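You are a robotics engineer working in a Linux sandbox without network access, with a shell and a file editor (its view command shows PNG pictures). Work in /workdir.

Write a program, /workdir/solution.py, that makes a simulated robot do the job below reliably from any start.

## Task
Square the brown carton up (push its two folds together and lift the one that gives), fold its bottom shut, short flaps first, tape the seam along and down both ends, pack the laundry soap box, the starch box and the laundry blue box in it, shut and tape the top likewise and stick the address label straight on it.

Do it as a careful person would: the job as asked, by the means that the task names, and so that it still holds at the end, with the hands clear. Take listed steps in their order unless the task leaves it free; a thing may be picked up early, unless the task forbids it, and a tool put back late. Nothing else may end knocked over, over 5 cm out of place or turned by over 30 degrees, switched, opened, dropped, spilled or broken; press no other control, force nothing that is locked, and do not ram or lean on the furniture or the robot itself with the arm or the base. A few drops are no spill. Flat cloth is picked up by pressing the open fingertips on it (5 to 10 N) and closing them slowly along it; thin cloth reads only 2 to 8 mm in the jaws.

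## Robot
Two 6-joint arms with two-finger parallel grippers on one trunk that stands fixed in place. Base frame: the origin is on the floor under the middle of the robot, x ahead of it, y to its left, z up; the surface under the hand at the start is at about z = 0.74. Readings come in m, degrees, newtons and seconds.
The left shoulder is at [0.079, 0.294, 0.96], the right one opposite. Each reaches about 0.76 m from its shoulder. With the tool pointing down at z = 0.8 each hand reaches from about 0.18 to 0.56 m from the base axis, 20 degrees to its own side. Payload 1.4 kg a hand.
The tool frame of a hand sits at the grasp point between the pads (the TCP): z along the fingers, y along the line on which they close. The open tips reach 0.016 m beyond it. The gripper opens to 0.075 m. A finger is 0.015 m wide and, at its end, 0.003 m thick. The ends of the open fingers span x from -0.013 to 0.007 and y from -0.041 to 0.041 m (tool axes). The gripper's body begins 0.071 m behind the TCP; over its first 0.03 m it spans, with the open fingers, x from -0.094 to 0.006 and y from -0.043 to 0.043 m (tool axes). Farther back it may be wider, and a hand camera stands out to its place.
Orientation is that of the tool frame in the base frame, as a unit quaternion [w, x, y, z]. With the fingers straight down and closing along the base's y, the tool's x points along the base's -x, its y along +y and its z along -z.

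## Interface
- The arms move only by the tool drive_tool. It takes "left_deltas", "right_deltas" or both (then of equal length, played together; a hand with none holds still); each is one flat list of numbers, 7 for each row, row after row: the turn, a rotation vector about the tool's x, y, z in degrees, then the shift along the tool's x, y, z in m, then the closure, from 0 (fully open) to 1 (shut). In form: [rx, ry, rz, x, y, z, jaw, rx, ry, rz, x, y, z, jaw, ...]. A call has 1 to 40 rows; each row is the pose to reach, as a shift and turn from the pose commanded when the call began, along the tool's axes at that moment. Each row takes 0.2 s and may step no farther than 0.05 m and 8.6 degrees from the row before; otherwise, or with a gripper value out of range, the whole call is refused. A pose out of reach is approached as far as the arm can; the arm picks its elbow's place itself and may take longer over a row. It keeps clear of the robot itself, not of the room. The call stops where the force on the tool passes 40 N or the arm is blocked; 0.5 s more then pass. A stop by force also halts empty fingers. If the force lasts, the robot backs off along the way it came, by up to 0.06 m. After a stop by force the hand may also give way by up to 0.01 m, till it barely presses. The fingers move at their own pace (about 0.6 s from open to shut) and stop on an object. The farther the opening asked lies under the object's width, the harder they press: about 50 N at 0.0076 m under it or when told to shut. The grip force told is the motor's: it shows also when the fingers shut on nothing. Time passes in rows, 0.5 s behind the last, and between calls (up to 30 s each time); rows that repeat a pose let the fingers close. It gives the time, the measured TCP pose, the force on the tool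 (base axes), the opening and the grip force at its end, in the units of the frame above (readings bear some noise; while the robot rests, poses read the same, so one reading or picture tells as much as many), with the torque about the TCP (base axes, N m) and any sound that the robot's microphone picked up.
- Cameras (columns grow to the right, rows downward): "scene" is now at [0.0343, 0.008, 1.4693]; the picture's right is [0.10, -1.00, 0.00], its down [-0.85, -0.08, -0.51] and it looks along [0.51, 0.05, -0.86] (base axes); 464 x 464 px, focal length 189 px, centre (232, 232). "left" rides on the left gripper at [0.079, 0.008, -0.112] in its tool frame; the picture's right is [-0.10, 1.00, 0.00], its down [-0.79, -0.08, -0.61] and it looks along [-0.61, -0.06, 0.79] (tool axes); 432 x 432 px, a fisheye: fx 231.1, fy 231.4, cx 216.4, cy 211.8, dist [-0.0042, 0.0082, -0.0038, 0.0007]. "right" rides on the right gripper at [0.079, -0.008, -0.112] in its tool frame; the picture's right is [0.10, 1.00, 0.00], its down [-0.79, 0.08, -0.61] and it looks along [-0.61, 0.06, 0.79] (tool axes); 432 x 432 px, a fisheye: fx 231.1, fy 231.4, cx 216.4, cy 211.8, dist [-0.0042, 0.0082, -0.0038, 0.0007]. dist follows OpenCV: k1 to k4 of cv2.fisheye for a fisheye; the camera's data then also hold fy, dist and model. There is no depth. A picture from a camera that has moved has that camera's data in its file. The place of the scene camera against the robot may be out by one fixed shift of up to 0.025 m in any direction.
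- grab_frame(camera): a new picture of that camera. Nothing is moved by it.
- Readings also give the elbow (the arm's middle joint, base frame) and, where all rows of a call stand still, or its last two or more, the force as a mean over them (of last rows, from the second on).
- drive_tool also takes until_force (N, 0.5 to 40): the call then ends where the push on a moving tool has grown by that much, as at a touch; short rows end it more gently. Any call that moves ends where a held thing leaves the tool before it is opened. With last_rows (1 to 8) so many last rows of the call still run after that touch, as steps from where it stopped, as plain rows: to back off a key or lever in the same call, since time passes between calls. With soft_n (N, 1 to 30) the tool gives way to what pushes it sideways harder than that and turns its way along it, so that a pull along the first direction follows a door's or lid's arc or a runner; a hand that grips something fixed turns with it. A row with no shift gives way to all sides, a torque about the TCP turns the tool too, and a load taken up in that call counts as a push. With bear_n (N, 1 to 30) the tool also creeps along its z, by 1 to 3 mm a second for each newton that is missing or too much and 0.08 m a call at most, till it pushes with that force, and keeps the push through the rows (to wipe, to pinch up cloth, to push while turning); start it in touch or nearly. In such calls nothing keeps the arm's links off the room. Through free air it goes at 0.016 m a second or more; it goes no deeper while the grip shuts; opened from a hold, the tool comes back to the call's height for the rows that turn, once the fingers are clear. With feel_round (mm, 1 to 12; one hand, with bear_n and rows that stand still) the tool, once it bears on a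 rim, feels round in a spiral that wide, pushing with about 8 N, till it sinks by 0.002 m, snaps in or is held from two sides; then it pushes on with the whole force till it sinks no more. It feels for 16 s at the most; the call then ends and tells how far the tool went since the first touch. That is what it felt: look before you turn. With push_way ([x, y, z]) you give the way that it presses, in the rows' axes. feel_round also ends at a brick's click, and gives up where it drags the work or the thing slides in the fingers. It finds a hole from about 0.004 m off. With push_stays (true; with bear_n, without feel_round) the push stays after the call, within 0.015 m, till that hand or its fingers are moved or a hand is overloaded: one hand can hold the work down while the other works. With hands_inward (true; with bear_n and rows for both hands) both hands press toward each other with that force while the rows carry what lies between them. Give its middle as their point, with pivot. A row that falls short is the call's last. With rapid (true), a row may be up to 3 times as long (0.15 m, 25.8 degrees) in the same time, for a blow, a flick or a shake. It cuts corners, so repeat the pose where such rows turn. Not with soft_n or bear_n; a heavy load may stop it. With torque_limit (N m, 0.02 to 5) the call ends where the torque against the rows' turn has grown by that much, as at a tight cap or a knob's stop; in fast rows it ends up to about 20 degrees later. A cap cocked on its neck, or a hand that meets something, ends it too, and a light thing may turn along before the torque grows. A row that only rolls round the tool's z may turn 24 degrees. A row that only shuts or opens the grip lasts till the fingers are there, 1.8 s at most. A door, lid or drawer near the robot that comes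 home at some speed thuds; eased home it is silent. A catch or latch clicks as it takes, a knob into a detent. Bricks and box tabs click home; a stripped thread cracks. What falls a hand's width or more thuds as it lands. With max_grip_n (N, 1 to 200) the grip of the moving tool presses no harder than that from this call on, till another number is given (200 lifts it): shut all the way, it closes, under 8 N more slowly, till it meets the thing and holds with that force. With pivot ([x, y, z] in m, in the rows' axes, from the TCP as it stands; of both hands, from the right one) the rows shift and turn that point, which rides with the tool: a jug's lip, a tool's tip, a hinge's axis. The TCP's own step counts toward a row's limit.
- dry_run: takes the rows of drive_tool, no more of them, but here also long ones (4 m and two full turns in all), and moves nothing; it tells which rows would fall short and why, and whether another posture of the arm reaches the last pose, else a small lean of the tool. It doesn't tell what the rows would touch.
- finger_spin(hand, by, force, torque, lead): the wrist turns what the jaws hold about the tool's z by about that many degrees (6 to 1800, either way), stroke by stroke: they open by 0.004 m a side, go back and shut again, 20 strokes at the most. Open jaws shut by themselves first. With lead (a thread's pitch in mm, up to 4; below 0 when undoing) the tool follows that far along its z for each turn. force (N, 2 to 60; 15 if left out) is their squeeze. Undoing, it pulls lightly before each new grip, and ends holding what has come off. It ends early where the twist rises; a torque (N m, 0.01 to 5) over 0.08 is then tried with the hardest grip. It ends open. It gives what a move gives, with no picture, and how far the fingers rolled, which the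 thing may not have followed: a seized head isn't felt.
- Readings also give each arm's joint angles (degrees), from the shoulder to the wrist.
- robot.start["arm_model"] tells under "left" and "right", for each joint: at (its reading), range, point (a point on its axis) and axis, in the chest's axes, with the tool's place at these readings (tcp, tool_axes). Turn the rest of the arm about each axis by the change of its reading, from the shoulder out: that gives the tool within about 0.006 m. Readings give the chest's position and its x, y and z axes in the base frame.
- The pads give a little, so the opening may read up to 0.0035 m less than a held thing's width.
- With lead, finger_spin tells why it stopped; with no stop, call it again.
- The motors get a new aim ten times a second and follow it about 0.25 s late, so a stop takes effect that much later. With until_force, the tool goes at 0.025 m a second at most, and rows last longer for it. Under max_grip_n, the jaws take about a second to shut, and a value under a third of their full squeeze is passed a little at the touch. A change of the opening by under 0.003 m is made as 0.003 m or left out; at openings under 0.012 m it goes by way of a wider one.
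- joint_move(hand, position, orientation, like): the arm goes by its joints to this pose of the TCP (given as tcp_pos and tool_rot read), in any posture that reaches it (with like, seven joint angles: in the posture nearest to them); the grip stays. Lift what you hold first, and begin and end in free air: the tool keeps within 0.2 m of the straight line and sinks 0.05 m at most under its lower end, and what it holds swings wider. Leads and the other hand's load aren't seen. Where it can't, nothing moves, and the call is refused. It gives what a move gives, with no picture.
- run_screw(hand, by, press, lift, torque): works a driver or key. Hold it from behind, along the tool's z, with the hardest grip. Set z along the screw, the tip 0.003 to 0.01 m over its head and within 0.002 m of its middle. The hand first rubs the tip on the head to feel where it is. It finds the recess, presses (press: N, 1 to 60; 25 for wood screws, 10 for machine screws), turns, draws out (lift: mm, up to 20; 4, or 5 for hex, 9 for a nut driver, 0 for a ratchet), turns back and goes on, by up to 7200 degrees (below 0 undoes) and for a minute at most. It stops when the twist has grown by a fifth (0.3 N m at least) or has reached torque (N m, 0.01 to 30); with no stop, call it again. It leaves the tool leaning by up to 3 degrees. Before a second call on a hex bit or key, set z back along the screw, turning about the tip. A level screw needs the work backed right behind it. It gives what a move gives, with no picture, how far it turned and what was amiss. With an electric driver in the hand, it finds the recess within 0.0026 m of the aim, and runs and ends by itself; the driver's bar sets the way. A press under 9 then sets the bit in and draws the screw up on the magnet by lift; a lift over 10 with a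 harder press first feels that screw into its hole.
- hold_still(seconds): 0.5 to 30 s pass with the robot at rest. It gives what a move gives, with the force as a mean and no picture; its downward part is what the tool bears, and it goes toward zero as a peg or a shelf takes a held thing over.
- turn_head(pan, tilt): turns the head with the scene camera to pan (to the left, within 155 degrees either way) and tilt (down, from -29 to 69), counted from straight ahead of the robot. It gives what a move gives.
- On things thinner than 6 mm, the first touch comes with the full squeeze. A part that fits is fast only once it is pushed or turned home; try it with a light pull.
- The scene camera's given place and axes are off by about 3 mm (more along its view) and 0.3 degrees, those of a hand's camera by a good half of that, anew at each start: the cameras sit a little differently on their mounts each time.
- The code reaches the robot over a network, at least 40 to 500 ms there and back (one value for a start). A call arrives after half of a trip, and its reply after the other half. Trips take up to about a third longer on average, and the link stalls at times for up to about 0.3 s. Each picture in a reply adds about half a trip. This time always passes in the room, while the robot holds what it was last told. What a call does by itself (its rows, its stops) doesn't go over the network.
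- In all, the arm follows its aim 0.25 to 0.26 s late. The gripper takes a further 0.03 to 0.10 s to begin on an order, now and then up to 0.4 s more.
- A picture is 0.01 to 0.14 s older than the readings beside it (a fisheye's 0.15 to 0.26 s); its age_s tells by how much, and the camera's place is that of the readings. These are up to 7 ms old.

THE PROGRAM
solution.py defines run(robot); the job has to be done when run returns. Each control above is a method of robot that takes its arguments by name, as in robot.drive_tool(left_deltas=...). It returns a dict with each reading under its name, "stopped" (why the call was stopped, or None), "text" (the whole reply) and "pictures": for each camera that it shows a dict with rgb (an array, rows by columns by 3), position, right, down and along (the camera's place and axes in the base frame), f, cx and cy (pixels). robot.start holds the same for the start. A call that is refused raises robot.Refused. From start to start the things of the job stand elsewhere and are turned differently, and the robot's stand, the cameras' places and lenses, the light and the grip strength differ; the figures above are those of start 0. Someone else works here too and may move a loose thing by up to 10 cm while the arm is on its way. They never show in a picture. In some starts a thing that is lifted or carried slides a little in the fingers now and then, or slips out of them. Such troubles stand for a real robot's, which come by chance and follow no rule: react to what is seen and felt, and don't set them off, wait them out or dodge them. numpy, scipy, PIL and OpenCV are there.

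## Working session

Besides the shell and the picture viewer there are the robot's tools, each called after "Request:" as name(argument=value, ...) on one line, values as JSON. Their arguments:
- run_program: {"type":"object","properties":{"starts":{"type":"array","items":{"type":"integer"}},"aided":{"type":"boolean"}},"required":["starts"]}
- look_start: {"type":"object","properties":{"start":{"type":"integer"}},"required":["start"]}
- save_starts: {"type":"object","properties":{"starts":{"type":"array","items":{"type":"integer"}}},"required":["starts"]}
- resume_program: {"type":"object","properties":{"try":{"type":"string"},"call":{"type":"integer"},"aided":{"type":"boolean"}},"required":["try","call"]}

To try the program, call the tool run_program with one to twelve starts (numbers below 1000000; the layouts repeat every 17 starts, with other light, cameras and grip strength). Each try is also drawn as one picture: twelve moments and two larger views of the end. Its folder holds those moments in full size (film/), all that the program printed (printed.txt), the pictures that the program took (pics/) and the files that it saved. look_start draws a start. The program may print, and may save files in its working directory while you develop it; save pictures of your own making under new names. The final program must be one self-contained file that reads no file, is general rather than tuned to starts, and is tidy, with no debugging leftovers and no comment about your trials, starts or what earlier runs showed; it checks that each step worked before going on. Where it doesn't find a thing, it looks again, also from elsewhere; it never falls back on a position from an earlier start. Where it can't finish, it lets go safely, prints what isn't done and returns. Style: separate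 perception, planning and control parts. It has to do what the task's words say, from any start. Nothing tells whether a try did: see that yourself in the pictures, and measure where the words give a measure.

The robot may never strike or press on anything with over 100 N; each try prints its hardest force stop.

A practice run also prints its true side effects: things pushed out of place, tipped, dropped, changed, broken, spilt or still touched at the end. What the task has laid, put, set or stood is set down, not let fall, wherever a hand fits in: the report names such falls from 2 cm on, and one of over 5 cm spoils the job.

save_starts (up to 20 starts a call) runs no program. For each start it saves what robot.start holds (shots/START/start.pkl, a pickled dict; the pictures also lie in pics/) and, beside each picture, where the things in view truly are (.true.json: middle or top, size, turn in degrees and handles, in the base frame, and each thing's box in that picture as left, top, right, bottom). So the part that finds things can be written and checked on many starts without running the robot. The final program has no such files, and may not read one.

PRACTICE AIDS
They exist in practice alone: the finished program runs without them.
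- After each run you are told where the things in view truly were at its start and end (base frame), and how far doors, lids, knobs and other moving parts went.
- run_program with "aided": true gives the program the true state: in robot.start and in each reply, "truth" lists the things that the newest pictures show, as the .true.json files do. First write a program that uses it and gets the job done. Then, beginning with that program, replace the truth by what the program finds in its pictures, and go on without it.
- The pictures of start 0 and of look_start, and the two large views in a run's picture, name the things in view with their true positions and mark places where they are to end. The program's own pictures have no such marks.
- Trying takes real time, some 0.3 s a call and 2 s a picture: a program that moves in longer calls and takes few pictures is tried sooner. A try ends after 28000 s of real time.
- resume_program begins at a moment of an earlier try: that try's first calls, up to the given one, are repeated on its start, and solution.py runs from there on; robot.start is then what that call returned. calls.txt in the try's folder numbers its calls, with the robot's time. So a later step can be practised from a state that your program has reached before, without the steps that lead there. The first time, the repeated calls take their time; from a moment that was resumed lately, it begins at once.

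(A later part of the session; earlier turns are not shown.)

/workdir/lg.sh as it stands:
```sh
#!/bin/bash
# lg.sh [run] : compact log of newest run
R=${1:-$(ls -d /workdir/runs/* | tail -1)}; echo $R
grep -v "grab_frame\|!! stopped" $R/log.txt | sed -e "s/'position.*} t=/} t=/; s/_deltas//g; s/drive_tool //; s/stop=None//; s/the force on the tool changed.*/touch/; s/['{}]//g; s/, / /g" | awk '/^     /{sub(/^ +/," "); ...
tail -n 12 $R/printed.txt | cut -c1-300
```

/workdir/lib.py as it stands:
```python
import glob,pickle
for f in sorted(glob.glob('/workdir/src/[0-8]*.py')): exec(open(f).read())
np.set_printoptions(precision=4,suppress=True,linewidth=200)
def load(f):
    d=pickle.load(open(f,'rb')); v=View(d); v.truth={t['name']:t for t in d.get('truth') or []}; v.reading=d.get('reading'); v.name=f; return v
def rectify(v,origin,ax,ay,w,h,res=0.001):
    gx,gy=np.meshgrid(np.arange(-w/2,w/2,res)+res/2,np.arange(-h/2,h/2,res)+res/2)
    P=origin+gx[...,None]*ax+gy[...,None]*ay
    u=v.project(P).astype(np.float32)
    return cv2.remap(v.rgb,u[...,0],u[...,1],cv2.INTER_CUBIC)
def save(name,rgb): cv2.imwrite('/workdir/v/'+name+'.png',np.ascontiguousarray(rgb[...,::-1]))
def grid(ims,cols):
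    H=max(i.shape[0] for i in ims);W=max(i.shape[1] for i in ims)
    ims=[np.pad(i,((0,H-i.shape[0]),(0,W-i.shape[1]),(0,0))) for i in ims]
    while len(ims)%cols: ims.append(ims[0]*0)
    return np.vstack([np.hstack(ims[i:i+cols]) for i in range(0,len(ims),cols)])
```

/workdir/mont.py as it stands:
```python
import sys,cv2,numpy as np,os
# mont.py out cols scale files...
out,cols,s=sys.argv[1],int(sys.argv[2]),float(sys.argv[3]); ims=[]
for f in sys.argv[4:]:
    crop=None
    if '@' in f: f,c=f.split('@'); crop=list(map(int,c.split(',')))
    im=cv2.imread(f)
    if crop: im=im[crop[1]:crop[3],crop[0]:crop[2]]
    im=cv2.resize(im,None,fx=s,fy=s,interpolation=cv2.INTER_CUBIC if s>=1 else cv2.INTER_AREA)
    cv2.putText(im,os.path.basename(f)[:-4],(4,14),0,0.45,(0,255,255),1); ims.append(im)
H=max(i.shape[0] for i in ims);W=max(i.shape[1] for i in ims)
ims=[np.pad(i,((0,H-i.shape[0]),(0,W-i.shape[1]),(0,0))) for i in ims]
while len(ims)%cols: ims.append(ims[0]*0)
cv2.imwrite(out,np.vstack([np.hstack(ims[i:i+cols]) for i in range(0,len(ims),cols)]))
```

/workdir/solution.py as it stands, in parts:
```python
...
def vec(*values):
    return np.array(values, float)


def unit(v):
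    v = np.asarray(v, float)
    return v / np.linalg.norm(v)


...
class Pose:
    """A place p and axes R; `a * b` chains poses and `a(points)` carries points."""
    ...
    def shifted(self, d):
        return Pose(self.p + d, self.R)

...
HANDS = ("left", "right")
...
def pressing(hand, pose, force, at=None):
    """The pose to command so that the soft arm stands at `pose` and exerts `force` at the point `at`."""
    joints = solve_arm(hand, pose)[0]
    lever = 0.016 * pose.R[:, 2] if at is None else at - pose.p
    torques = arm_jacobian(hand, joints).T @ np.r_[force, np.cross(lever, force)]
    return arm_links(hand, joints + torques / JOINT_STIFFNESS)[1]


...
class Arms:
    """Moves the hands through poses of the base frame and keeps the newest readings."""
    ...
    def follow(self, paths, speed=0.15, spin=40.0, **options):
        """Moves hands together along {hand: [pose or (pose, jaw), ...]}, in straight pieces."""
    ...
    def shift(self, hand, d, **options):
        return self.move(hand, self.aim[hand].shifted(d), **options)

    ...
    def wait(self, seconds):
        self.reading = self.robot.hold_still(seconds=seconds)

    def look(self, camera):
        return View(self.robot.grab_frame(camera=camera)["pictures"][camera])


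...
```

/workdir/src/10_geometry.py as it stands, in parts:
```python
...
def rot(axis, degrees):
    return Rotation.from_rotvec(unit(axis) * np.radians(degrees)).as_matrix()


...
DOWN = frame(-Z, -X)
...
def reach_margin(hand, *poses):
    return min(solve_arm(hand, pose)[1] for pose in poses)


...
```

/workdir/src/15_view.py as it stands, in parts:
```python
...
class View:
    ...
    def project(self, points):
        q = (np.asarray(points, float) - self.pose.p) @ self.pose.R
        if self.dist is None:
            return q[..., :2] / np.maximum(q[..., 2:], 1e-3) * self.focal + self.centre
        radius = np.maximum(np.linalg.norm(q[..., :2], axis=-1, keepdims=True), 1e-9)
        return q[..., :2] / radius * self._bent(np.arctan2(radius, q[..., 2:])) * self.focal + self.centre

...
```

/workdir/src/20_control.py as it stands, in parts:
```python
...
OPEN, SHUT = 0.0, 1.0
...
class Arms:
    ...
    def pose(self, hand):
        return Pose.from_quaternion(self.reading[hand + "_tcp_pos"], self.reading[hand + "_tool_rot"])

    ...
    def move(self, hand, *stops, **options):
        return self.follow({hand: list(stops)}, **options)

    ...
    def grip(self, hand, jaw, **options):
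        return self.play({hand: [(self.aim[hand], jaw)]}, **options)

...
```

View /workdir/start0/pics/000_scene.png

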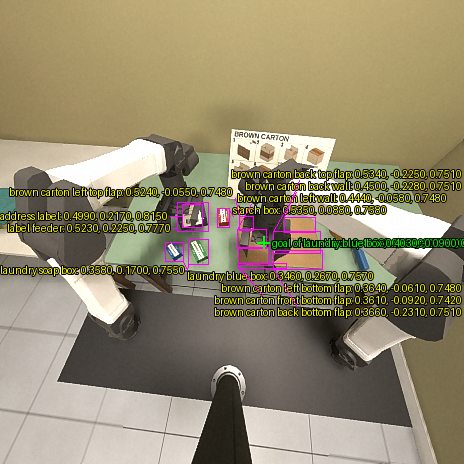

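```bash
cd /workdir; python3 -c "
import json
for t in json.load(open('shots/0/pics/000_scene.true.json'))['things']: print(t)
"; ls v | head -80; ls runs/009_start0/film
```

```text
{'name': 'brown carton', 'centre': [0.445, -0.088, 0.742], 'size': [0.2, 0.096, 0.004], 'yaw': -88.0, 'tilt': 0, 'foot_top_z': [0.74, 0.743]}
{'name': 'laundry soap box', 'centre': [0.358, 0.17, 0.755], 'size': [0.085, 0.048, 0.03], 'yaw': -145.0, 'tilt': 0, 'foot_top_z': [0.74, 0.77], 'box': [188, 239, 208, 264]}
{'name': 'brown carton inside', 'top': [0.403, -0.09, 0.813], 'size': [0.188, 0.128], 'yaw': -88.0}
{'name': 'starch box', 'centre': [0.535, 0.088, 0.758], 'size': [0.075, 0.046, 0.036], 'yaw': -168.0, 'tilt': 0, 'foot_top_z': [0.74, 0.776], 'box': [217, 208, 229, 227]}
{'name': 'laundry blue box', 'centre': [0.346, 0.267, 0.757], 'size': [0.06, 0.042, 0.034], 'yaw': 44.0, 'tilt': 0, 'foot_top_z': [0.74, 0.774], 'box': [165, 242, 183, 261]}
{'name': 'address label', 'centre': [0.499, 0.217, 0.815], 'size': [0.076, 0.114, 0.0], 'yaw': -71.0, 'tilt': 0, 'foot_top_z': [0.814, 0.816], 'box': [182, 204, 202, 227]}
{'name': 'brown carton left bottom flap', 'centre': [0.364, -0.061, 0.748], 'handles': [[0.337, -0.085, 0.749]], 'moves': 'turns', 'axis': [0.04, -1.0, 0.03], 'pivot': [0.4, -0.06, 0.748], 'now': 0.0, 'shut_open': [90.0, 0.0], 'box': [238, 247, 268, 265]}
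{'name': 'label feeder', 'centre': [0.523, 0.225, 0.777], 'size': [0.12, 0.118, 0.075], 'yaw': -71.0, 'tilt': 0, 'foot_top_z': [0.74, 0.815], 'box': [177, 202, 208, 231]}
{'name': 'brown carton front bottom flap', 'centre': [0.361, -0.092, 0.742], 'handles': [[0.333, -0.06, 0.742]], 'moves': 'turns', 'axis': [-0.04, 1.0, 0.0], 'pivot': [0.397, -0.09, 0.742], 'now': 0.0, 'shut_open': [90.0, 0.0], 'box': [238, 263, 286, 268]}
{'name': 'brown carton left wall', 'centre': [0.444, -0.058, 0.748], 'moves': 'turns', 'axis': [-1.0, -0.04, 0.0], 'pivot': [0.446, -0.128, 0.749], 'now': 2.0, 'shut_open': [90.0, 0.0], 'box': [237, 229, 266, 248]}
{'name': 'brown carton back bottom flap', 'centre': [0.366, -0.231, 0.751], 'handles': [[0.34, -0.265, 0.751]], 'moves': 'turns', 'axis': [0.04, -1.0, 0.0], 'pivot': [0.402, -0.23, 0.751], 'now': 0.0, 'shut_open': [90.0, 0.0], 'box': [273, 250, 322, 269]}
{'name': 'brown carton back wall', 'centre': [0.45, -0.228, 0.751], 'moves': 'turns', 'axis': [-1.0, -0.04, 0.0], 'pivot': [0.454, -0.328, 0.749], 'now': 178.0, 'shut_open': [90.0, 0.0], 'box': [273, 231, 320, 253]}
{'name': 'brown carton left top flap', 'centre': [0.524, -0.055, 0.748], 'handles': [[0.551, -0.054, 0.748]], 'moves': 'turns', 'axis': [-0.04, 1.0, -0.03], 'pivot': [0.488, -0.057, 0.748], 'now': 0.0, 'shut_open': [90.0, 0.0], 'box': [239, 216, 253, 230]}
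{'name': 'brown carton front top flap', 'centre': [0.529, -0.085, 0.742], 'handles': [[0.556, -0.084, 0.742]], 'moves': 'turns', 'axis': [0.04, -1.0, 0.0], 'pivot': [0.493, -0.087, 0.742], 'now': 0.0, 'shut_open': [90.0, 0.0]}
{'name': 'brown carton back top flap', 'centre': [0.534, -0.225, 0.751], 'handles': [[0.561, -0.224, 0.751]], 'moves': 'turns', 'axis': [-0.04, 1.0, 0.0], 'pivot': [0.498, -0.227, 0.751], 'now': 0.0, 'shut_open': [90.0, 0.0], 'box': [284, 217, 315, 232]}
a.png
b.png
c.png
00_24s.png
01_24s.png
02_29s.png
03_29s.png
04_34s.png
05_34s.png
06_40s.png
07_40s.png
08_45s.png
09_45s.png
10_45s.png
11_45s.png
```

View /workdir/runs/009_start0/film.png

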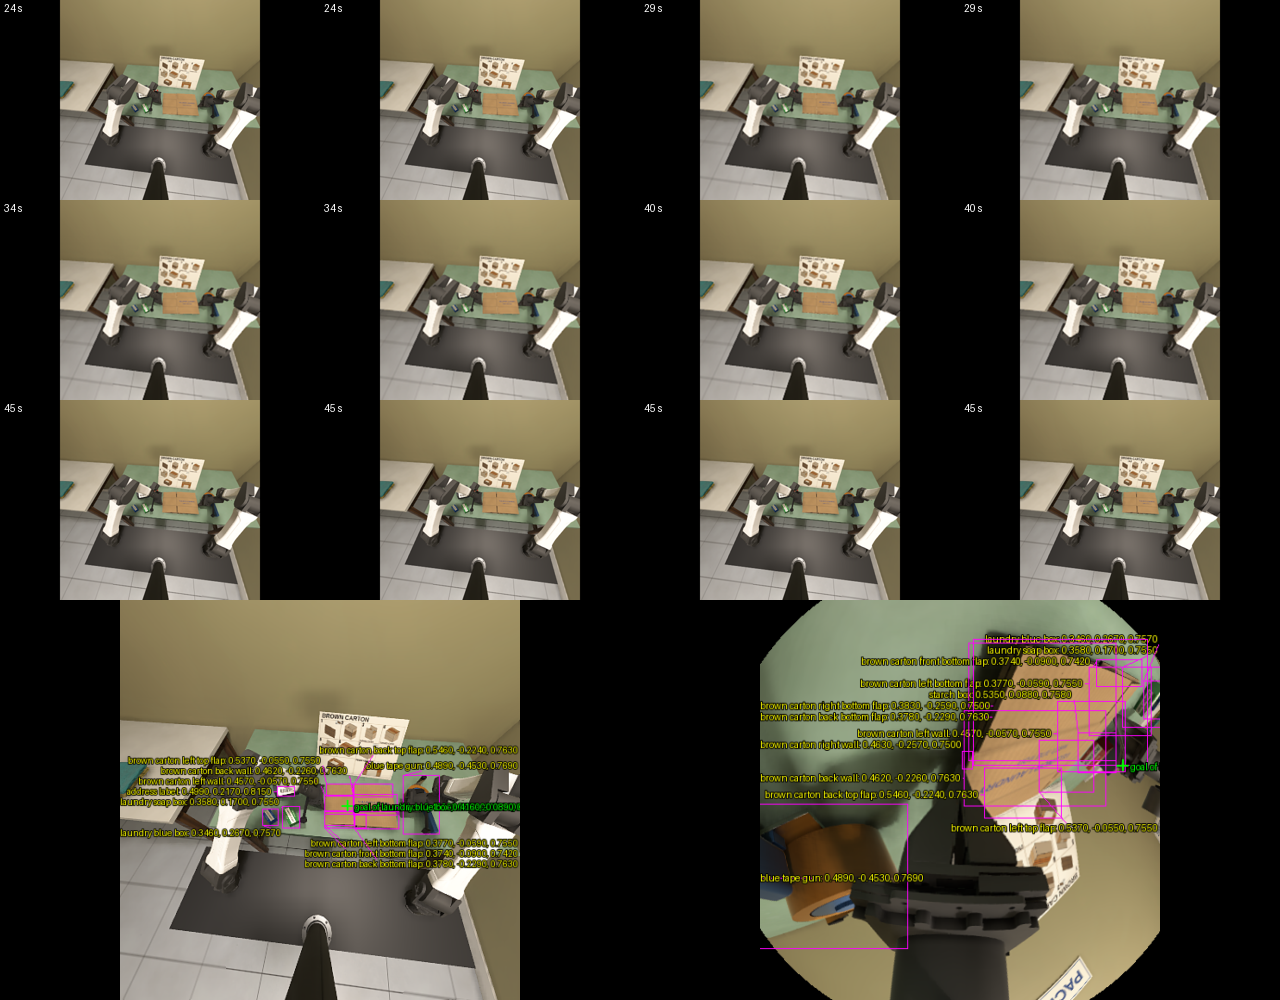

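```bash
cd /workdir; cat > src/dev.py <<'EOF'


# ---- development only ----
import pickle, time, os, sys, io, base64, zlib
np.set_printoptions(precision=4, suppress=True, linewidth=200)
class _P(pickle.Pickler):
    def persistent_id(self, o):
        if isinstance(o, Spy): return '@robot'
        if isinstance(o, type) and globals().get(o.__name__) is o and o.__module__ == Pose.__module__: return o.__name__
def freeze(o):
    b = io.BytesIO(); _P(b, 2).dump(o); return zlib.compress(b.getvalue())
def thaw(b, robot=None):
    u = pickle.Unpickler(io.BytesIO(zlib.decompress(b))); u.persistent_load = lambda n: robot if n == '@robot' else globals()[n]
    return u.load()
class Spy:
    def __init__(self, robot):
        self.r = robot; self.start = robot.start; self.Refused = robot.Refused; self.n = BASE_CALL; self.arms = None; self.keep = {}
        self.truth = {}; self.note(robot.start); self.f = open('log.txt', 'w'); self.last = robot.start
        os.makedirs('k', exist_ok=True); os.makedirs('s', exist_ok=True)
    def note(self, rep):
        for t in rep.get('truth', []) or []: self.truth[t['name']] = t
    def attach(self):
        A = self.arms = Arms(self)
        if SAVED: A.aim, A.jaw, self.keep = thaw(base64.b64decode(SAVED), self)
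        return A
    def dump(self):
        if self.arms: open(f's/{self.n}', 'wb').write(freeze((self.arms.aim, self.arms.jaw, self.keep)))
    def __getattr__(self, name):
        def call(**kw):
            self.dump()
            self.n += 1
            rep = getattr(self.r, name)(**kw)
            self.note(rep)
            opts = {k: (len(v) // 7 if k.endswith('deltas') else v) for k, v in kw.items()}
            line = f"{self.n} {name} {opts} t={rep.get('time_s')} stop={rep.get('stopped')}"
            for h in HANDS:
                if h + '_tcp_pos' in rep and (h + '_deltas' in kw or kw.get('hand') == h or name == 'hold_still'):
                    line += f"\n     {h[0].upper()} p={rep[h+'_tcp_pos']} F={rep[h+'_force']} o={rep[h+'_opening']}"
            known = ('time_s', 'left_', 'right_', 'chest', 'head pan', 'left joints allow', 'right joints allow', 'taken')
            extra = [l for l in rep.get('text', '').split('\n') if not l.startswith(known)]
            if extra: line += '\n     !! ' + ' | '.join(extra)
            self.f.write(line + '\n'); self.f.flush()
            if name == 'grab_frame':
                c = kw['camera']
                pic = dict(rep['pictures'][c]); pic['truth'] = rep.get('truth'); pic['reading'] = {k: v for k, v in self.last.items() if k not in ('pictures', 'truth', 'text')}
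                pickle.dump(pic, open(f'k/{self.n:03d}_{c}.pkl', 'wb'))
                cv2.imwrite(f'k/{self.n:03d}_{c}.png', np.asarray(pic['rgb'])[..., ::-1])
            elif 'time_s' in rep: self.last = rep
            return rep
        return call
    def say(self, *a):
        s = ' '.join(str(x) for x in a); self.f.write('# ' + s + '\n'); self.f.flush()
    def angles(self):
        return ' '.join(f"{''.join(w[0] for w in n.split()[2:])}={t['now']:.0f}" for n, t in sorted(self.truth.items()) if 'now' in t)
    def fine(self):
        return ' '.join(f"{''.join(w[0] for w in n.split()[2:])}={t['now']:.1f}" for n, t in sorted(self.truth.items()) if 'now' in t)
    def where(self, name='brown carton'):
        t = self.truth.get(name, {}); return f"{t.get('centre')} yaw={t.get('yaw')} tilt={t.get('tilt')}"
def run(robot):
    S = Spy(robot); A = S.attach()
    try: main(S, A, S.keep)
    finally: S.dump()
EOF
cat > mk.sh <<'EOF'
#!/bin/bash
# mk.sh exp.py [run call]: library + dev layer + experiment
cd /workdir
{ cat $(ls src/[0-8]*.py | sort); echo; echo "BASE_CALL=${3:-0}"
if [ -n "$2" ] && [ -f runs/$2/s/$3 ]; then echo "SAVED='$(base64 -w0 runs/$2/s/$3)'"; else echo "SAVED=None"; [ -n "$2" ] && echo "no saved state" >&2; fi
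cat src/dev.py "$1"; } > solution.py; python3 -m py_compile solution.py
EOF
cat > exp/e8.py <<'EOF'
def main(S,A,K):
    A.look('left'); A.look('right')
    L=A.aim['left'].shifted(-0.005*Y); R=A.aim['right']
    h=0.005
    A.follow({'left':[L,L,L],'right':[R.shifted(-0.012*Y),R.shifted(-0.012*Y+h*Z),R.shifted(h*Z)]},speed=0.04)
    for F,up in ((6,0.002),(12,0.008),(20,0.012),(27,0.012),(30,0.016),(30,0.022)):
        d=unit(vec(0,0.34,-up))
        A.follow({'left':[pressing('left',L.shifted(-0.0001*F*Y),-F*d-2*Z)],'right':[pressing('right',R.shifted((h+up)*Z+0.0001*F*Y),F*d)]},speed=0.04,spin=10)
        S.say(F,S.fine(),S.where())
        if S.truth['brown carton left wall']['now']>4: break
    else: return
    R0=R.shifted(h*Z); K.update(L=L,R0=R0)
    for th,F in ((12,22),(20,15),(30,10),(45,7),(60,5),(75,4),(90,4)):
        t=np.radians(th); at=vec(0,0.14*(1-np.cos(t)),0.14*np.sin(t))
        d=unit(vec(0,0.34,0)-at)
        A.follow({'left':[pressing('left',L.shifted(-0.0001*F*Y),-F*d*Y-2*Z)],'right':[pressing('right',R0.shifted(at+(0.0001*F+0.002)*Y),F*d)]},speed=0.04,spin=10)
        S.say(th,S.fine(),S.where())
        if th in (30,60,90): A.look('scene'); A.look('right')
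    A.shift('right',vec(0,-0.06,0.02),speed=0.04); S.say(S.fine(),S.where()); A.wait(3); S.say(S.fine()); A.look('scene')
EOF
./mk.sh exp/e8.py 005_start0 22
```

```text
no saved state
```

Request:
resume_program(try="005_start0", call=22, aided=true)

```text
start 0: the program ran to its end; ended at 52 s after 23 calls; force stops 0; side effects: order carton left is still touched; picture: runs/010_start0/film.png
truly, at the start (base frame, m): brown carton middle [0.445, -0.088, 0.742], turned -88.0 degrees; laundry soap box middle [0.358, 0.17, 0.755], turned -145.0 degrees; brown carton inside top [0.403, -0.09, 0.813], turned -88.0 degrees; starch box middle [0.535, 0.088, 0.758], turned -168.0 degrees; laundry blue box middle [0.346, 0.267, 0.757], turned 44.0 degrees; address label middle [0.499, 0.217, 0.815], turned -71.0 degrees; brown carton left bottom flap middle [0.364, -0.061, 0.748], turned to 0.0 degrees (shut 90.0, open 0.0); label feeder middle [0.523, 0.225, 0.777], turned -71.0 degrees; brown carton front bottom flap middle [0.361, -0.092, 0.742], turned to 0.0 degrees (shut 90.0, open 0.0); brown carton left wall middle [0.444, -0.058, 0.748], turned to 2.0 degrees (shut 90.0, open 0.0); brown carton back bottom flap middle [0.366, -0.231, 0.751], turned to 0.0 degrees (shut 90.0, open 0.0); brown carton back wall middle [0.45, -0.228, 0.751], turned to 178.0 degrees (shut 90.0, open 0.0); brown carton left top flap middle [0.524, -0.055, 0.748], turned to 0.0 degrees (shut 90.0, open 0.0); brown carton front top flap middle [0.529, -0.085, 0.742], turned to 0.0 degrees (shut 90.0, open 0.0); brown carton back top flap middle [0.534, -0.225, 0.751], turned to 0.0 degrees (shut 90.0, open 0.0)
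truly, at the end (base frame, m): brown carton middle [0.444, -0.092, 0.742], turned -88.0 degrees; laundry soap box middle [0.358, 0.17, 0.755], turned -145.0 degrees; brown carton inside top [0.402, -0.094, 0.813], turned -88.0 degrees; starch box middle [0.535, 0.088, 0.758], turned -168.0 degrees; laundry blue box middle [0.346, 0.267, 0.757], turned 44.0 degrees; address label middle [0.499, 0.217, 0.815], turned -71.0 degrees; brown carton left wall middle [0.443, -0.046, 0.789], turned to 38.5 degrees (shut 90.0, open 0.0); brown carton left bottom flap middle [0.363, -0.048, 0.789], turned to 0.0 degrees (shut 90.0, open 0.0); brown carton back wall middle [0.447, -0.202, 0.833], turned to 141.5 degrees (shut 90.0, open 0.0); brown carton back bottom flap middle [0.363, -0.204, 0.833], turned to 0.0 degrees (shut 90.0, open 0.0); brown carton left top flap middle [0.523, -0.044, 0.789], turned to 0.0 degrees (shut 90.0, open 0.0); brown carton front bottom flap middle [0.36, -0.095, 0.742], turned to 0.2 degrees (shut 90.0, open 0.0); brown carton right wall middle [0.448, -0.248, 0.786], turned to 38.5 degrees (shut 90.0, open 0.0); brown carton back top flap middle [0.531, -0.2, 0.833], turned to 0.0 degrees (shut 90.0, open 0.0); brown carton right bottom flap middle [0.368, -0.25, 0.786], turned to -0.0 degrees (shut 90.0, open 0.0); brown carton right top flap middle [0.528, -0.246, 0.786], turned to -0.0 degrees (shut 90.0, open 0.0)
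truly, parts that move: brown carton left bottom flap turns from 90 (shut) to 0 (open) degrees: 0 at the start, 0 to 0 on the way, 0 at the end; brown carton front bottom flap turns from 90 (shut) to 0 (open) degrees: 0 at the start, 0 to 0.2 on the way, 0.2 at the end; brown carton left wall turns from 90 (shut) to 0 (open) degrees: 2 at the start, 2 to 93.8 on the way, 38.5 at the end; brown carton back bottom flap turns from 90 (shut) to 0 (open) degrees: 0 at the start, 0 to 0 on the way, 0 at the end; brown carton back wall turns from 90 (shut) to 0 (open) degrees: 178 at the start, 86.2 to 178 on the way, 141.5 at the end; brown carton left top flap turns from 90 (shut) to 0 (open) degrees: 0 at the start, 0 to 0 on the way, 0 at the end; brown carton front top flap turns from 90 (shut) to 0 (open) degrees: 0 at the start, 0 to 0.2 on the way, 0.2 at the end; brown carton back top flap turns from 90 (shut) to 0 (open) degrees: 0 at the start, 0 to 0 on the way, 0 at the end
```

```bash
cd /workdir; ./lg.sh
```

```text
/workdir/runs/010_start0

25 left: 5 right: 5 t=27.1  L p=[0.4187 0.0133 0.7644] F=[-2.6 3.2 1.4] o=0.0 R p=[0.4294 -0.3367 0.7536] F=[0.7 -2.4 -1.0] o=0.0
26 left: 3 right: 3 t=28.5  L p=[0.4167 0.0127 0.7638] F=[0.3 7.0 2.5] o=0.0 R p=[0.4298 -0.3333 0.7553] F=[0.7 -8.3 -2.7] o=0.0
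# 6 bbf=0.0 btf=0.0 bw=178.0 fbf=0.0 lbf=0.0 ltf=0.0 lw=2.0 rbf=-0.0 rw=2.0 [0.445 -0.086 0.742] yaw=-87.0 tilt=0
27 left: 3 right: 3 t=29.9  L p=[0.4163 0.0106 0.7651] F=[-0.5 12.9 3.8] o=0.0 R p=[0.4316 -0.3313 0.7612] F=[1.5 -13.5 -1.7] o=0.0
# 12 bbf=0.0 btf=0.0 bw=178.0 fbf=0.0 lbf=0.0 ltf=0.0 lw=2.0 rbf=-0.0 rw=2.0 [0.446 -0.086 0.744] yaw=-87.0 tilt=1
28 left: 4 right: 4 t=31.5  L p=[0.4168 0.0079 0.7669] F=[1.4 20.5 4.0] o=0.0 R p=[0.4319 -0.3285 0.7655] F=[1.1 -22.3 -0.8] o=0.0
# 20 bbf=0.0 btf=0.0 bw=178.0 fbf=0.0 lbf=0.0 ltf=0.0 lw=2.0 rbf=-0.0 rw=2.0 [0.446 -0.087 0.745] yaw=-87.0 tilt=2
29 left: 3 right: 3 t=32.9  L p=[0.4183 0.0043 0.7688] F=[-2.1 28.6 10.0] o=0.0 R p=[0.4332 -0.3259 0.7663] F=[-0.7 -25.5 1.6] o=0.0
# 27 bbf=0.0 btf=0.0 bw=173.4 fbf=0.1 lbf=0.0 ltf=0.0 lw=6.6 rbf=-0.0 rw=6.6 [0.447 -0.087 0.742] yaw=-87.0 tilt=0
30 left: 3 right: 3 t=34.2  L p=[0.4182 0.0062 0.7687] F=[-1.7 24.2 10.3] o=0.0 R p=[0.4352 -0.3254 0.7808] F=[0.3 -21.3 1.1] o=0.0
# 12 bbf=0.0 btf=0.0 bw=167.3 fbf=0.1 lbf=0.0 ltf=0.0 lw=12.7 rbf=-0.0 rw=12.7 [0.447 -0.087 0.742] yaw=-86.0 tilt=0
31 left: 3 right: 3 t=35.6  L p=[0.4186 0.0085 0.7679] F=[0.2 15.7 8.0] o=0.0 R p=[0.4347 -0.3231 0.8004] F=[3.3 -16.3 2.1] o=0.0
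# 20 bbf=0.0 btf=0.0 bw=160.1 fbf=0.1 lbf=0.0 ltf=0.0 lw=19.9 rbf=-0.0 rw=19.9 [0.447 -0.087 0.742] yaw=-86.0 tilt=0
32 left: 3 right: 3 t=36.9  L p=[0.4186 0.0099 0.7671] F=[-3.6 16.2 10.5] o=0.0 R p=[0.4342 -0.3135 0.8225] F=[-0.1 -11.1 3.1] o=0.0
# 30 bbf=0.0 btf=0.0 bw=149.8 fbf=0.1 lbf=0.0 ltf=0.0 lw=30.2 rbf=-0.0 rw=30.2 [0.447 -0.087 0.742] yaw=-86.0 tilt=0
35 left: 4 right: 4 t=39.2  L p=[0.4173 0.0126 0.7651] F=[-0.1 7.9 4.4] o=0.0 R p=[0.4331 -0.2909 0.8532] F=[0.3 -8.3 3.7] o=0.0
# 45 bbf=0.0 btf=0.0 bw=133.6 fbf=0.1 lbf=0.0 ltf=0.0 lw=46.4 rbf=-0.0 rw=46.4 [0.447 -0.088 0.742] yaw=-86.0 tilt=0
36 left: 4 right: 4 t=40.7  L p=[0.4163 0.014 0.7629] F=[-2.0 6.7 3.2] o=0.0 R p=[0.432 -0.2594 0.8764] F=[1.6 -4.5 2.6] o=0.0
# 60 bbf=0.0 btf=0.0 bw=116.8 fbf=0.1 lbf=0.0 ltf=0.0 lw=63.2 rbf=-0.0 rw=63.2 [0.447 -0.087 0.742] yaw=-86.0 tilt=0
39 left: 5 right: 5 t=43.2  L p=[0.416 0.0142 0.7625] F=[-2.4 5.6 4.0] o=0.0 R p=[0.4284 -0.2243 0.8905] F=[3.3 -3.1 0.5] o=0.0
# 75 bbf=0.0 btf=0.0 bw=100.9 fbf=0.1 ftf=0.0 lbf=0.0 ltf=0.0 lw=79.1 rbf=-0.0 rtf=-0.0 rw=79.1 [0.446 -0.088 0.742] yaw=-87.0 tilt=0
40 left: 5 right: 5 t=44.9  L p=[0.4162 0.0137 0.7629] F=[-2.6 5.0 2.8] o=0.0 R p=[0.428 -0.1894 0.8943] F=[2.8 -3.1 0.1] o=0.0
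# 90 bbf=0.0 btf=0.0 bw=86.2 fbf=0.1 ftf=0.2 lbf=0.0 ltf=0.0 lw=93.8 rbf=-0.0 rtf=-0.0 rw=93.8 [0.446 -0.089 0.743] yaw=-87.0 tilt=1
43 right: 8 t=48.0  R p=[0.4276 -0.2472 0.9158] F=[-3.4 0.5 0.3] o=0.0
# bbf=0.0 btf=0.0 bw=141.5 fbf=0.2 ftf=0.2 lbf=0.0 ltf=0.0 lw=38.5 rbf=-0.0 rtf=-0.0 rw=38.5 [0.444 -0.092 0.742] yaw=-88.0 tilt=0
44 hold_still seconds: 3 t=51.7  L p=[0.4168 0.01 0.7635] F=[-0.7 0.1 0.5] o=0.0 R p=[0.4278 -0.2472 0.9159] F=[-1.8 1.5 0.3] o=0.0
# bbf=0.0 btf=0.0 bw=141.5 fbf=0.2 ftf=0.2 lbf=0.0 ltf=0.0 lw=38.5 rbf=-0.0 rtf=-0.0 rw=38.5
```

```bash
cd /workdir; ls runs/010_start0/k/*.png; python3 mont.py v/a.png 2 1.5 runs/010_start0/k/038_right.png runs/010_start0/k/042_right.png runs/010_start0/k/041_scene.png@180,130,400,350 runs/010_start0/k/045_scene.png@180,130,400,350
```

```text
runs/010_start0/k/023_left.png
runs/010_start0/k/024_right.png
runs/010_start0/k/033_scene.png
runs/010_start0/k/034_right.png
runs/010_start0/k/037_scene.png
runs/010_start0/k/038_right.png
runs/010_start0/k/041_scene.png
runs/010_start0/k/042_right.png
runs/010_start0/k/045_scene.png
```

View /workdir/v/a.png

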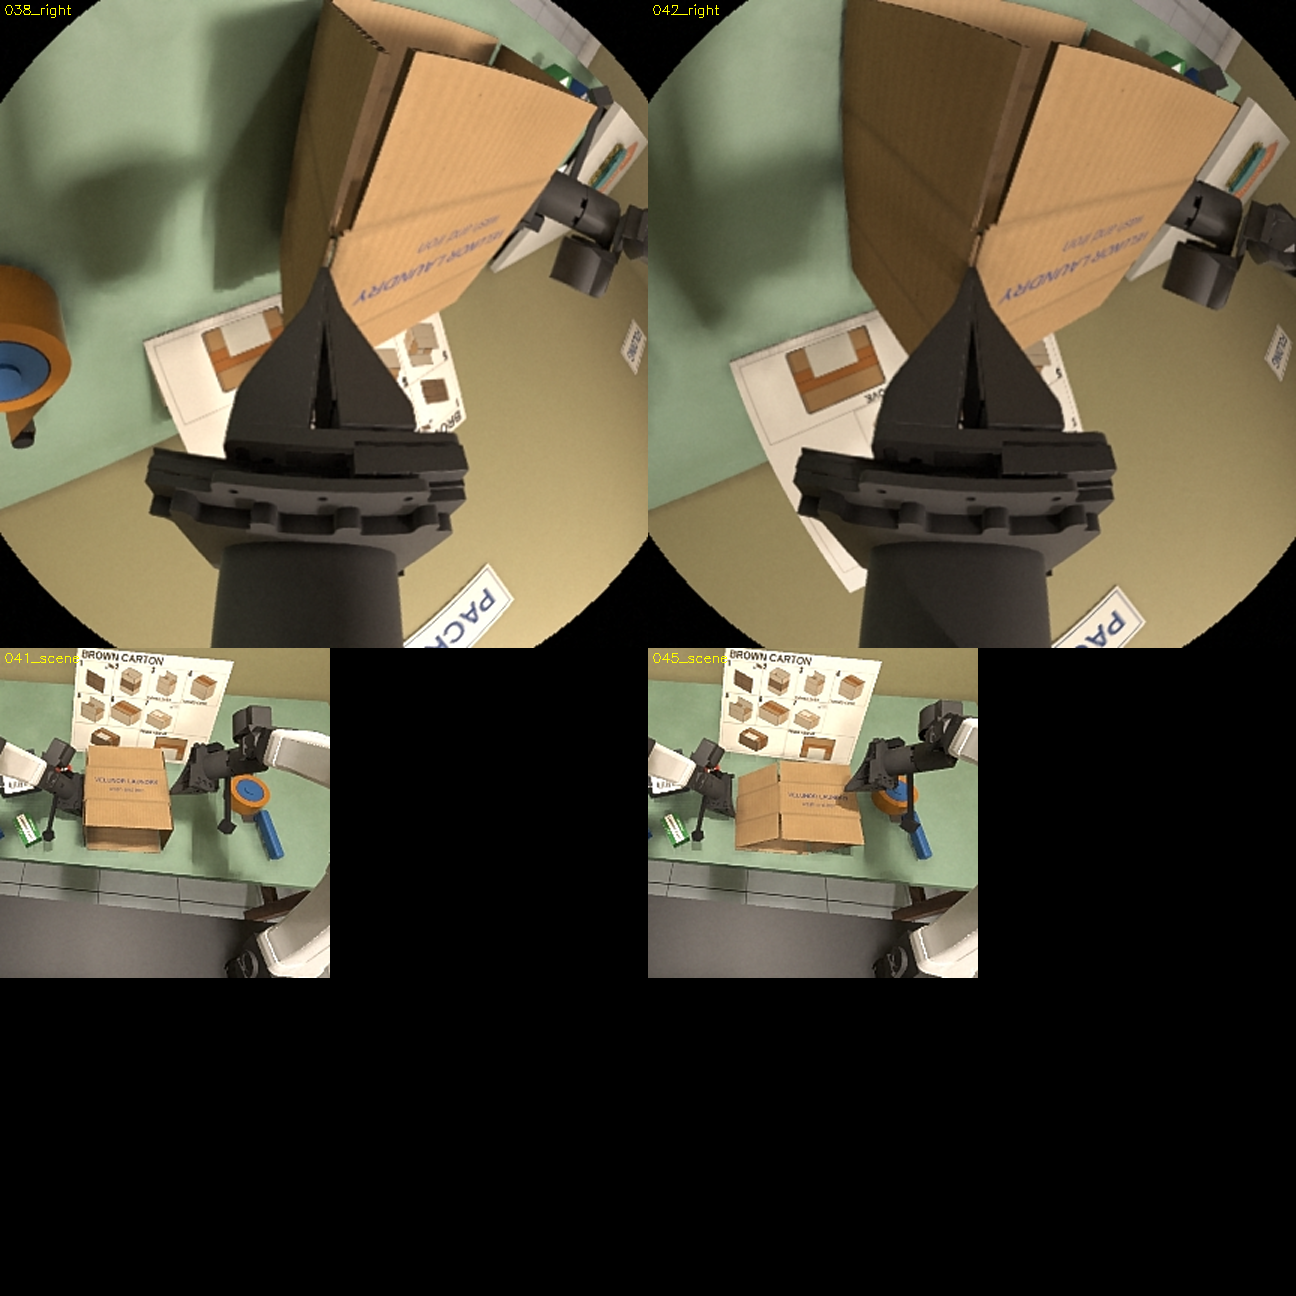

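```bash
cd /workdir; cat > exp/e9.py <<'EOF'
def main(S,A,K):
    L,R0=K['L'],K['R0']
    def arc(th,F):
        t=np.radians(th); at=vec(0,0.14*(1-np.cos(t)),0.14*np.sin(t))
        return pressing('right',R0.shifted(at-0.003*Y),F)
    A.move('right',arc(92,vec(0,3,-8)),speed=0.04,spin=10); S.say(S.fine(),S.where())
    A.move('left',L.shifted(vec(0,0.01,0.01)),L.shifted(vec(0,0.05,0.05)),L.shifted(vec(-0.05,0.15,0.2)),speed=0.08); S.say(S.fine(),S.where())
    for th,F in ((100,vec(0,2,-8)),(110,vec(0,1,-7)),(120,vec(0,0,-6)),(130,vec(0,0,-5)),(140,vec(0,0,-4))):
        A.move('right',arc(th,F),speed=0.06,spin=10); S.say(th,S.fine(),S.where())
    A.look('scene'); A.look('right')
    A.move('right',*[arc(th,vec(0,0,-2)) for th in (130,120,110,100)],arc(90,0*Z),arc(90,0*Z).shifted(vec(0,-0.05,0.03)),speed=0.06); S.say(S.fine(),S.where()); A.wait(3); S.say(S.fine()); A.look('scene')
EOF
./mk.sh exp/e9.py 010_start0 42
```

```text
(no output)
```

Request:
resume_program(try="010_start0", call=42, aided=true)

```text
start 0: the program ran to its end; ended at 67 s after 12 calls; force stops 0; side effects: none; picture: runs/011_start0/film.png
truly, at the start (base frame, m): brown carton middle [0.445, -0.088, 0.742], turned -88.0 degrees; laundry soap box middle [0.358, 0.17, 0.755], turned -145.0 degrees; brown carton inside top [0.403, -0.09, 0.813], turned -88.0 degrees; starch box middle [0.535, 0.088, 0.758], turned -168.0 degrees; laundry blue box middle [0.346, 0.267, 0.757], turned 44.0 degrees; address label middle [0.499, 0.217, 0.815], turned -71.0 degrees; brown carton left bottom flap middle [0.364, -0.061, 0.748], turned to 0.0 degrees (shut 90.0, open 0.0); label feeder middle [0.523, 0.225, 0.777], turned -71.0 degrees; brown carton front bottom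 flap middle [0.361, -0.092, 0.742], turned to 0.0 degrees (shut 90.0, open 0.0); brown carton left wall middle [0.444, -0.058, 0.748], turned to 2.0 degrees (shut 90.0, open 0.0); brown carton back bottom flap middle [0.366, -0.231, 0.751], turned to 0.0 degrees (shut 90.0, open 0.0); brown carton back wall middle [0.45, -0.228, 0.751], turned to 178.0 degrees (shut 90.0, open 0.0); brown carton left top flap middle [0.524, -0.055, 0.748], turned to 0.0 degrees (shut 90.0, open 0.0); brown carton front top flap middle [0.529, -0.085, 0.742], turned to 0.0 degrees (shut 90.0, open 0.0); brown carton back top flap middle [0.534, -0.225, 0.751], turned to 0.0 degrees (shut 90.0, open 0.0)
truly, at the end (base frame, m): brown carton middle [0.45, -0.083, 0.742], turned -87.0 degrees; laundry soap box middle [0.358, 0.17, 0.755], turned -145.0 degrees; brown carton inside top [0.408, -0.085, 0.813], turned -87.0 degrees; starch box middle [0.536, 0.093, 0.758], turned -172.0 degrees; laundry blue box middle [0.346, 0.267, 0.757], turned 44.0 degrees; address label middle [0.499, 0.217, 0.815], turned -71.0 degrees; brown carton right wall middle [0.456, -0.191, 0.813], turned to 84.8 degrees (shut 90.0, open 0.0); brown carton right bottom flap middle [0.376, -0.195, 0.813], turned to -0.0 degrees (shut 90.0, open 0.0); brown carton back wall middle [0.451, -0.095, 0.885], turned to 95.2 degrees (shut 90.0, open 0.0); brown carton back bottom flap middle [0.367, -0.099, 0.885], turned to 0.0 degrees (shut 90.0, open 0.0); brown carton right top flap middle [0.536, -0.186, 0.813], turned to -0.0 degrees (shut 90.0, open 0.0); brown carton back top flap middle [0.535, -0.091, 0.885], turned to 0.0 degrees (shut 90.0, open 0.0); brown carton left bottom flap middle [0.366,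 0.009, 0.814], turned to 0.0 degrees (shut 90.0, open 0.0); brown carton left wall middle [0.445, 0.013, 0.814], turned to 84.8 degrees (shut 90.0, open 0.0); label feeder middle [0.523, 0.225, 0.777], turned -71.0 degrees; brown carton front bottom flap middle [0.367, -0.087, 0.742], turned to 0.1 degrees (shut 90.0, open 0.0)
truly, parts that move: brown carton left bottom flap turns from 90 (shut) to 0 (open) degrees: 0 at the start, 0 to 0 on the way, 0 at the end; brown carton front bottom flap turns from 90 (shut) to 0 (open) degrees: 0 at the start, 0 to 0.1 on the way, 0.1 at the end; brown carton left wall turns from 90 (shut) to 0 (open) degrees: 2 at the start, 2 to 135 on the way, 84.8 at the end; brown carton back bottom flap turns from 90 (shut) to 0 (open) degrees: 0 at the start, 0 to 0 on the way, 0 at the end; brown carton back wall turns from 90 (shut) to 0 (open) degrees: 178 at the start, 45 to 178 on the way, 95.2 at the end; brown carton left top flap turns from 90 (shut) to 0 (open) degrees: 0 at the start, 0 to 0 on the way, 0 at the end; brown carton front top flap turns from 90 (shut) to 0 (open) degrees: 0 at the start, 0 to 0.3 on the way, 0.3 at the end; brown carton back top flap turns from 90 (shut) to 0 (open) degrees: 0 at the start, 0 to 0 on the way, 0 at the end
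```

```bash
cd /workdir; ./lg.sh
```

```text
/workdir/runs/011_start0

43 right: 2 t=46.8  R p=[0.4264 -0.1902 0.892] F=[4.0 -1.5 6.6] o=0.0
# bbf=0.0 bw=86.0 fbf=0.1 ftf=0.3 lbf=0.0 ltf=0.0 lw=94.0 rbf=-0.0 rtf=-0.0 rw=94.0 [0.446 -0.089 0.743] yaw=-87.0 tilt=1
44 left: 18 t=51.1  L p=[0.3681 0.1617 0.9622] F=[1.0 -1.0 -1.2] o=0.0
# bbf=0.0 btf=0.0 bw=86.4 fbf=0.1 ftf=0.3 lbf=0.0 ltf=0.0 lw=93.6 rbf=-0.0 rtf=-0.0 rw=93.6 [0.446 -0.089 0.742] yaw=-87.0 tilt=0
45 right: 2 t=52.3  R p=[0.4245 -0.1718 0.8898] F=[2.1 -0.6 4.9] o=0.0
# 100 bbf=0.0 btf=0.0 bw=78.6 fbf=0.1 ftf=0.3 lbf=0.0 ltf=0.0 lw=101.4 rbf=-0.0 rtf=-0.0 rw=101.4 [0.446 -0.089 0.742] yaw=-87.0 tilt=0
46 right: 2 t=53.5  R p=[0.4244 -0.1491 0.8835] F=[-0.7 0.5 4.6] o=0.0
# 110 bbf=0.0 btf=0.0 bw=68.8 fbf=0.1 ftf=0.3 lbf=0.0 ltf=0.0 lw=111.2 rbf=-0.0 rtf=-0.0 rw=111.2 [0.446 -0.089 0.742] yaw=-87.0 tilt=0
47 right: 2 t=54.6  R p=[0.4245 -0.1278 0.8734] F=[-0.8 0.2 3.8] o=0.0
# 120 bbf=0.0 btf=0.0 bw=58.8 fbf=0.1 ftf=0.3 lbf=0.0 ltf=0.0 lw=121.2 rbf=-0.0 rtf=-0.0 rw=121.2 [0.446 -0.089 0.742] yaw=-87.0 tilt=0
48 right: 3 t=56.0  R p=[0.4253 -0.1076 0.8602] F=[1.0 1.2 2.8] o=0.0
# 130 bbf=0.0 btf=0.0 bw=48.7 fbf=0.1 ftf=0.3 lbf=0.0 ltf=0.0 lw=131.3 rbf=-0.0 rtf=-0.0 rw=131.3 [0.446 -0.089 0.742] yaw=-87.0 tilt=0
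49 right: 3 t=57.4  R p=[0.4292 -0.086 0.8518] F=[-1.3 -4.5 12.5] o=0.0
# 140 bbf=0.0 btf=0.0 bw=45.0 fbf=0.1 ftf=0.3 lbf=0.0 ltf=0.0 lw=135.0 rbf=-0.0 rtf=-0.0 rw=135.0 [0.452 -0.076 0.742] yaw=-87.0 tilt=0
52 right: 19 t=62.7  R p=[0.4306 -0.2466 0.924] F=[-0.9 0.7 -0.6] o=0.0
# bbf=0.0 btf=0.0 bw=95.2 fbf=0.1 ftf=0.3 lbf=0.0 ltf=0.0 lw=84.8 rbf=-0.0 rtf=-0.0 rw=84.8 [0.45 -0.083 0.742] yaw=-87.0 tilt=0
53 hold_still seconds: 3 t=66.4  L p=[0.3686 0.1616 0.963] F=[0.7 -0.5 -0.7] o=0.0 R p=[0.4311 -0.2464 0.9247] F=[-0.7 0.7 -1.1] o=0.0
# bbf=0.0 btf=0.0 bw=95.2 fbf=0.1 ftf=0.3 lbf=0.0 ltf=0.0 lw=84.8 rbf=-0.0 rtf=-0.0 rw=84.8
```

```bash
cd /workdir; python3 - <<'EOF'
from lib import *
for r in ('006_start0','006_start9','006_start12'):
    for f in sorted(glob.glob(f'runs/{r}/k/*.pkl')):
        v=load(f); g=v.truth.get('blue tape gun')
        if g and 'right' in f:
            u=v.project(g['centre']); print(f, np.round(u), np.round(v.pose.p,2), round(np.linalg.norm(v.pose.p-g['centre']),2), v.reading['right_opening'])
print(g)
EOF
```

```text
runs/006_start0/k/073_right.pkl [58. -5.] [ 0.33 -0.19  1.03] 0.41 0.0749
runs/006_start0/k/076_right.pkl [370.   8.] [ 0.28 -0.18  1.07] 0.45 0.0749
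runs/006_start0/k/082_right.pkl [42. 65.] [ 0.2  -0.23  1.04] 0.45 0.0749
runs/006_start0/k/085_right.pkl [199. 239.] [ 0.24 -0.13  1.03] 0.48 0.0749
runs/006_start0/k/088_right.pkl [366. 119.] [ 0.25 -0.47  1.07] 0.39 0.0749
runs/006_start0/k/091_right.pkl [122. 266.] [ 0.22 -0.31  0.96] 0.36 0.0749
runs/006_start0/k/094_right.pkl [102. 272.] [ 0.21 -0.39  1.  ] 0.36 0.0749
runs/006_start0/k/097_right.pkl [58. 27.] [ 0.24 -0.19  1.04] 0.45 0.0749
runs/006_start0/k/106_right.pkl [49. 29.] [ 0.37 -0.19  1.05] 0.41 0.0749
runs/006_start0/k/109_right.pkl [224. 228.] [ 0.26 -0.16  1.1 ] 0.5 0.0749
runs/006_start0/k/115_right.pkl [ 31. 171.] [ 0.19 -0.27  0.97] 0.4 0.0749
runs/006_start0/k/118_right.pkl [ 65. -25.] [ 0.33 -0.36  1.11] 0.38 0.0749
runs/006_start0/k/121_right.pkl [357.  80.] [ 0.32 -0.13  1.07] 0.48 0.0749
runs/006_start0/k/124_right.pkl [366. 188.] [ 0.42 -0.46  1.08] 0.32 0.0749
runs/006_start0/k/128_right.pkl [ 92. -55.] [ 0.26 -0.43  1.07] 0.38 0.0749
runs/006_start0/k/131_right.pkl [-8. 42.] [ 0.23 -0.3   0.95] 0.35 0.0749
runs/006_start0/k/134_right.pkl [292. 257.] [ 0.42 -0.32  1.1 ] 0.36 0.0749
runs/006_start9/k/074_right.pkl [ -3. 149.] [ 0.26 -0.31  1.01] 0.29 0.075
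runs/006_start9/k/077_right.pkl [249. 296.] [ 0.17 -0.23  1.03] 0.38 0.075
runs/006_start9/k/080_right.pkl [286. 246.] [ 0.28 -0.23  1.1 ] 0.39 0.075
runs/006_start9/k/083_right.pkl [216. 338.] [ 0.38 -0.31  1.05] 0.3 0.075
runs/006_start9/k/089_right.pkl [ 86. -57.] [ 0.18 -0.31  1.07] 0.38 0.075
runs/006_start9/k/092_right.pkl [136. -54.] [ 0.2  -0.28  1.07] 0.37 0.075
runs/006_start9/k/095_right.pkl [61. -8.] [ 0.23 -0.14  1.03] 0.4 0.075
runs/006_start9/k/098_right.pkl [369.  14.] [ 0.19 -0.14  1.07] 0.45 0.075
runs/006_start9/k/104_right.pkl [ 414. -119.] [ 0.31 -0.26  0.98] 0.27 0.075
runs/006_start9/k/107_right.pkl [41. 63.] [ 0.11 -0.18  1.04] 0.45 0.075
runs/006_start9/k/112_right.pkl [59. 26.] [ 0.14 -0.14  1.04] 0.45 0.075
runs/006_start9/k/115_right.pkl [47. 29.] [ 0.17 -0.08  0.97] 0.44 0.075
runs/006_start9/k/118_right.pkl [51. 25.] [ 0.27 -0.14  1.05] 0.4 0.075
runs/006_start9/k/121_right.pkl [ 32. 167.] [ 0.1  -0.22  0.97] 0.4 0.075
runs/006_start9/k/124_right.pkl [207. 244.] [ 0.29 -0.41  1.05] 0.3 0.075
runs/006_start9/k/127_right.pkl [ 66. -27.] [ 0.24 -0.31  1.11] 0.38 0.075
runs/006_start9/k/130_right.pkl [357.  83.] [ 0.23 -0.08  1.07] 0.47 0.075
runs/006_start9/k/133_right.pkl [362. 191.] [ 0.33 -0.41  1.08] 0.32 0.075
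runs/006_start9/k/136_right.pkl [101. -57.] [ 0.17 -0.39  1.07] 0.37 0.075
runs/006_start9/k/139_right.pkl [350. 152.] [ 0.11 -0.11  1.06] 0.5 0.075
runs/006_start12/k/073_right.pkl [190. 244.] [ 0.26 -0.22  1.03] 0.48 0.075
runs/006_start12/k/076_right.pkl [341. 254.] [ 0.39 -0.4   1.09] 0.37 0.075
runs/006_start12/k/079_right.pkl [110. 269.] [ 0.23 -0.41  0.96] 0.35 0.075
runs/006_start12/k/082_right.pkl [ 90. 272.] [ 0.23 -0.48  1.  ] 0.35 0.075
runs/006_start12/k/085_right.pkl [58. 17.] [ 0.26 -0.28  1.04] 0.45 0.075
runs/006_start12/k/088_right.pkl [330.  37.] [ 0.42 -0.17  1.1 ] 0.51 0.075
runs/006_start12/k/091_right.pkl [45. 21.] [ 0.29 -0.22  0.97] 0.44 0.075
runs/006_start12/k/094_right.pkl [52. 17.] [ 0.39 -0.28  1.05] 0.41 0.075
runs/006_start12/k/097_right.pkl [216. 234.] [ 0.28 -0.25  1.1 ] 0.49 0.075
runs/006_start12/k/100_right.pkl [257. 209.] [ 0.26 -0.2   1.06] 0.52 0.075
runs/006_start12/k/103_right.pkl [112. -16.] [ 0.35 -0.24  1.09] 0.47 0.075
runs/006_start12/k/109_right.pkl [ 21. 166.] [ 0.21 -0.36  0.97] 0.39 0.075
runs/006_start12/k/112_right.pkl [178. 244.] [ 0.19 -0.17  0.99] 0.53 0.075
runs/006_start12/k/115_right.pkl [357. 266.] [ 0.49 -0.38  1.02] 0.31 0.075
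runs/006_start12/k/121_right.pkl [306. 229.] [ 0.17 -0.34  1.05] 0.47 0.075
runs/006_start12/k/127_right.pkl [-14.  34.] [ 0.25 -0.4   0.95] 0.34 0.075
runs/006_start12/k/133_right.pkl [ 90. 193.] [ 0.26 -0.28  1.04] 0.45 0.075
{'name': 'blue tape gun', 'centre': [0.488, -0.553, 0.769], 'size': [0.307, 0.125, 0.058], 'yaw': 5.0, 'tilt': 0, 'foot_top_z': [0.74, 0.798], 'handles': [[0.397, -0.578, 0.769]]}
```

```bash
cd /workdir; cat > exp/e10.py <<'EOF'
def main(S,A,K):
    P=[Pose((0.40,-0.47,0.88),DOWN),Pose((0.55,-0.46,0.87),rot(Y,-12)@DOWN),Pose((0.63,-0.45,0.86),rot(Y,-30)@rot(Z,-90)@DOWN),
       Pose((0.61,-0.36,0.85),rot(Y,-30)@rot(X,-25)@rot(Z,-90)@DOWN),Pose((0.63,-0.42,0.86),rot(Y,-30)@rot(Z,70)@DOWN),Pose((0.60,-0.52,0.83),rot(Y,-35)@rot(X,20)@rot(Z,70)@DOWN),Pose((0.45,-0.50,0.88),rot(Y,-10)@rot(Z,70)@DOWN)]
    A.grip('right',OPEN)
    for p in P:
        S.say(reach_margin('right',p))
        if reach_margin('right',p)<1: continue
        A.move('right',p,speed=0.2); A.wait(0.5); A.look('right')
    A.move('right',Pose((0.35,-0.4,1.0),DOWN)); A.look('scene')
EOF
./mk.sh exp/e10.py 011_start0 54
```

```text
(no output)
```

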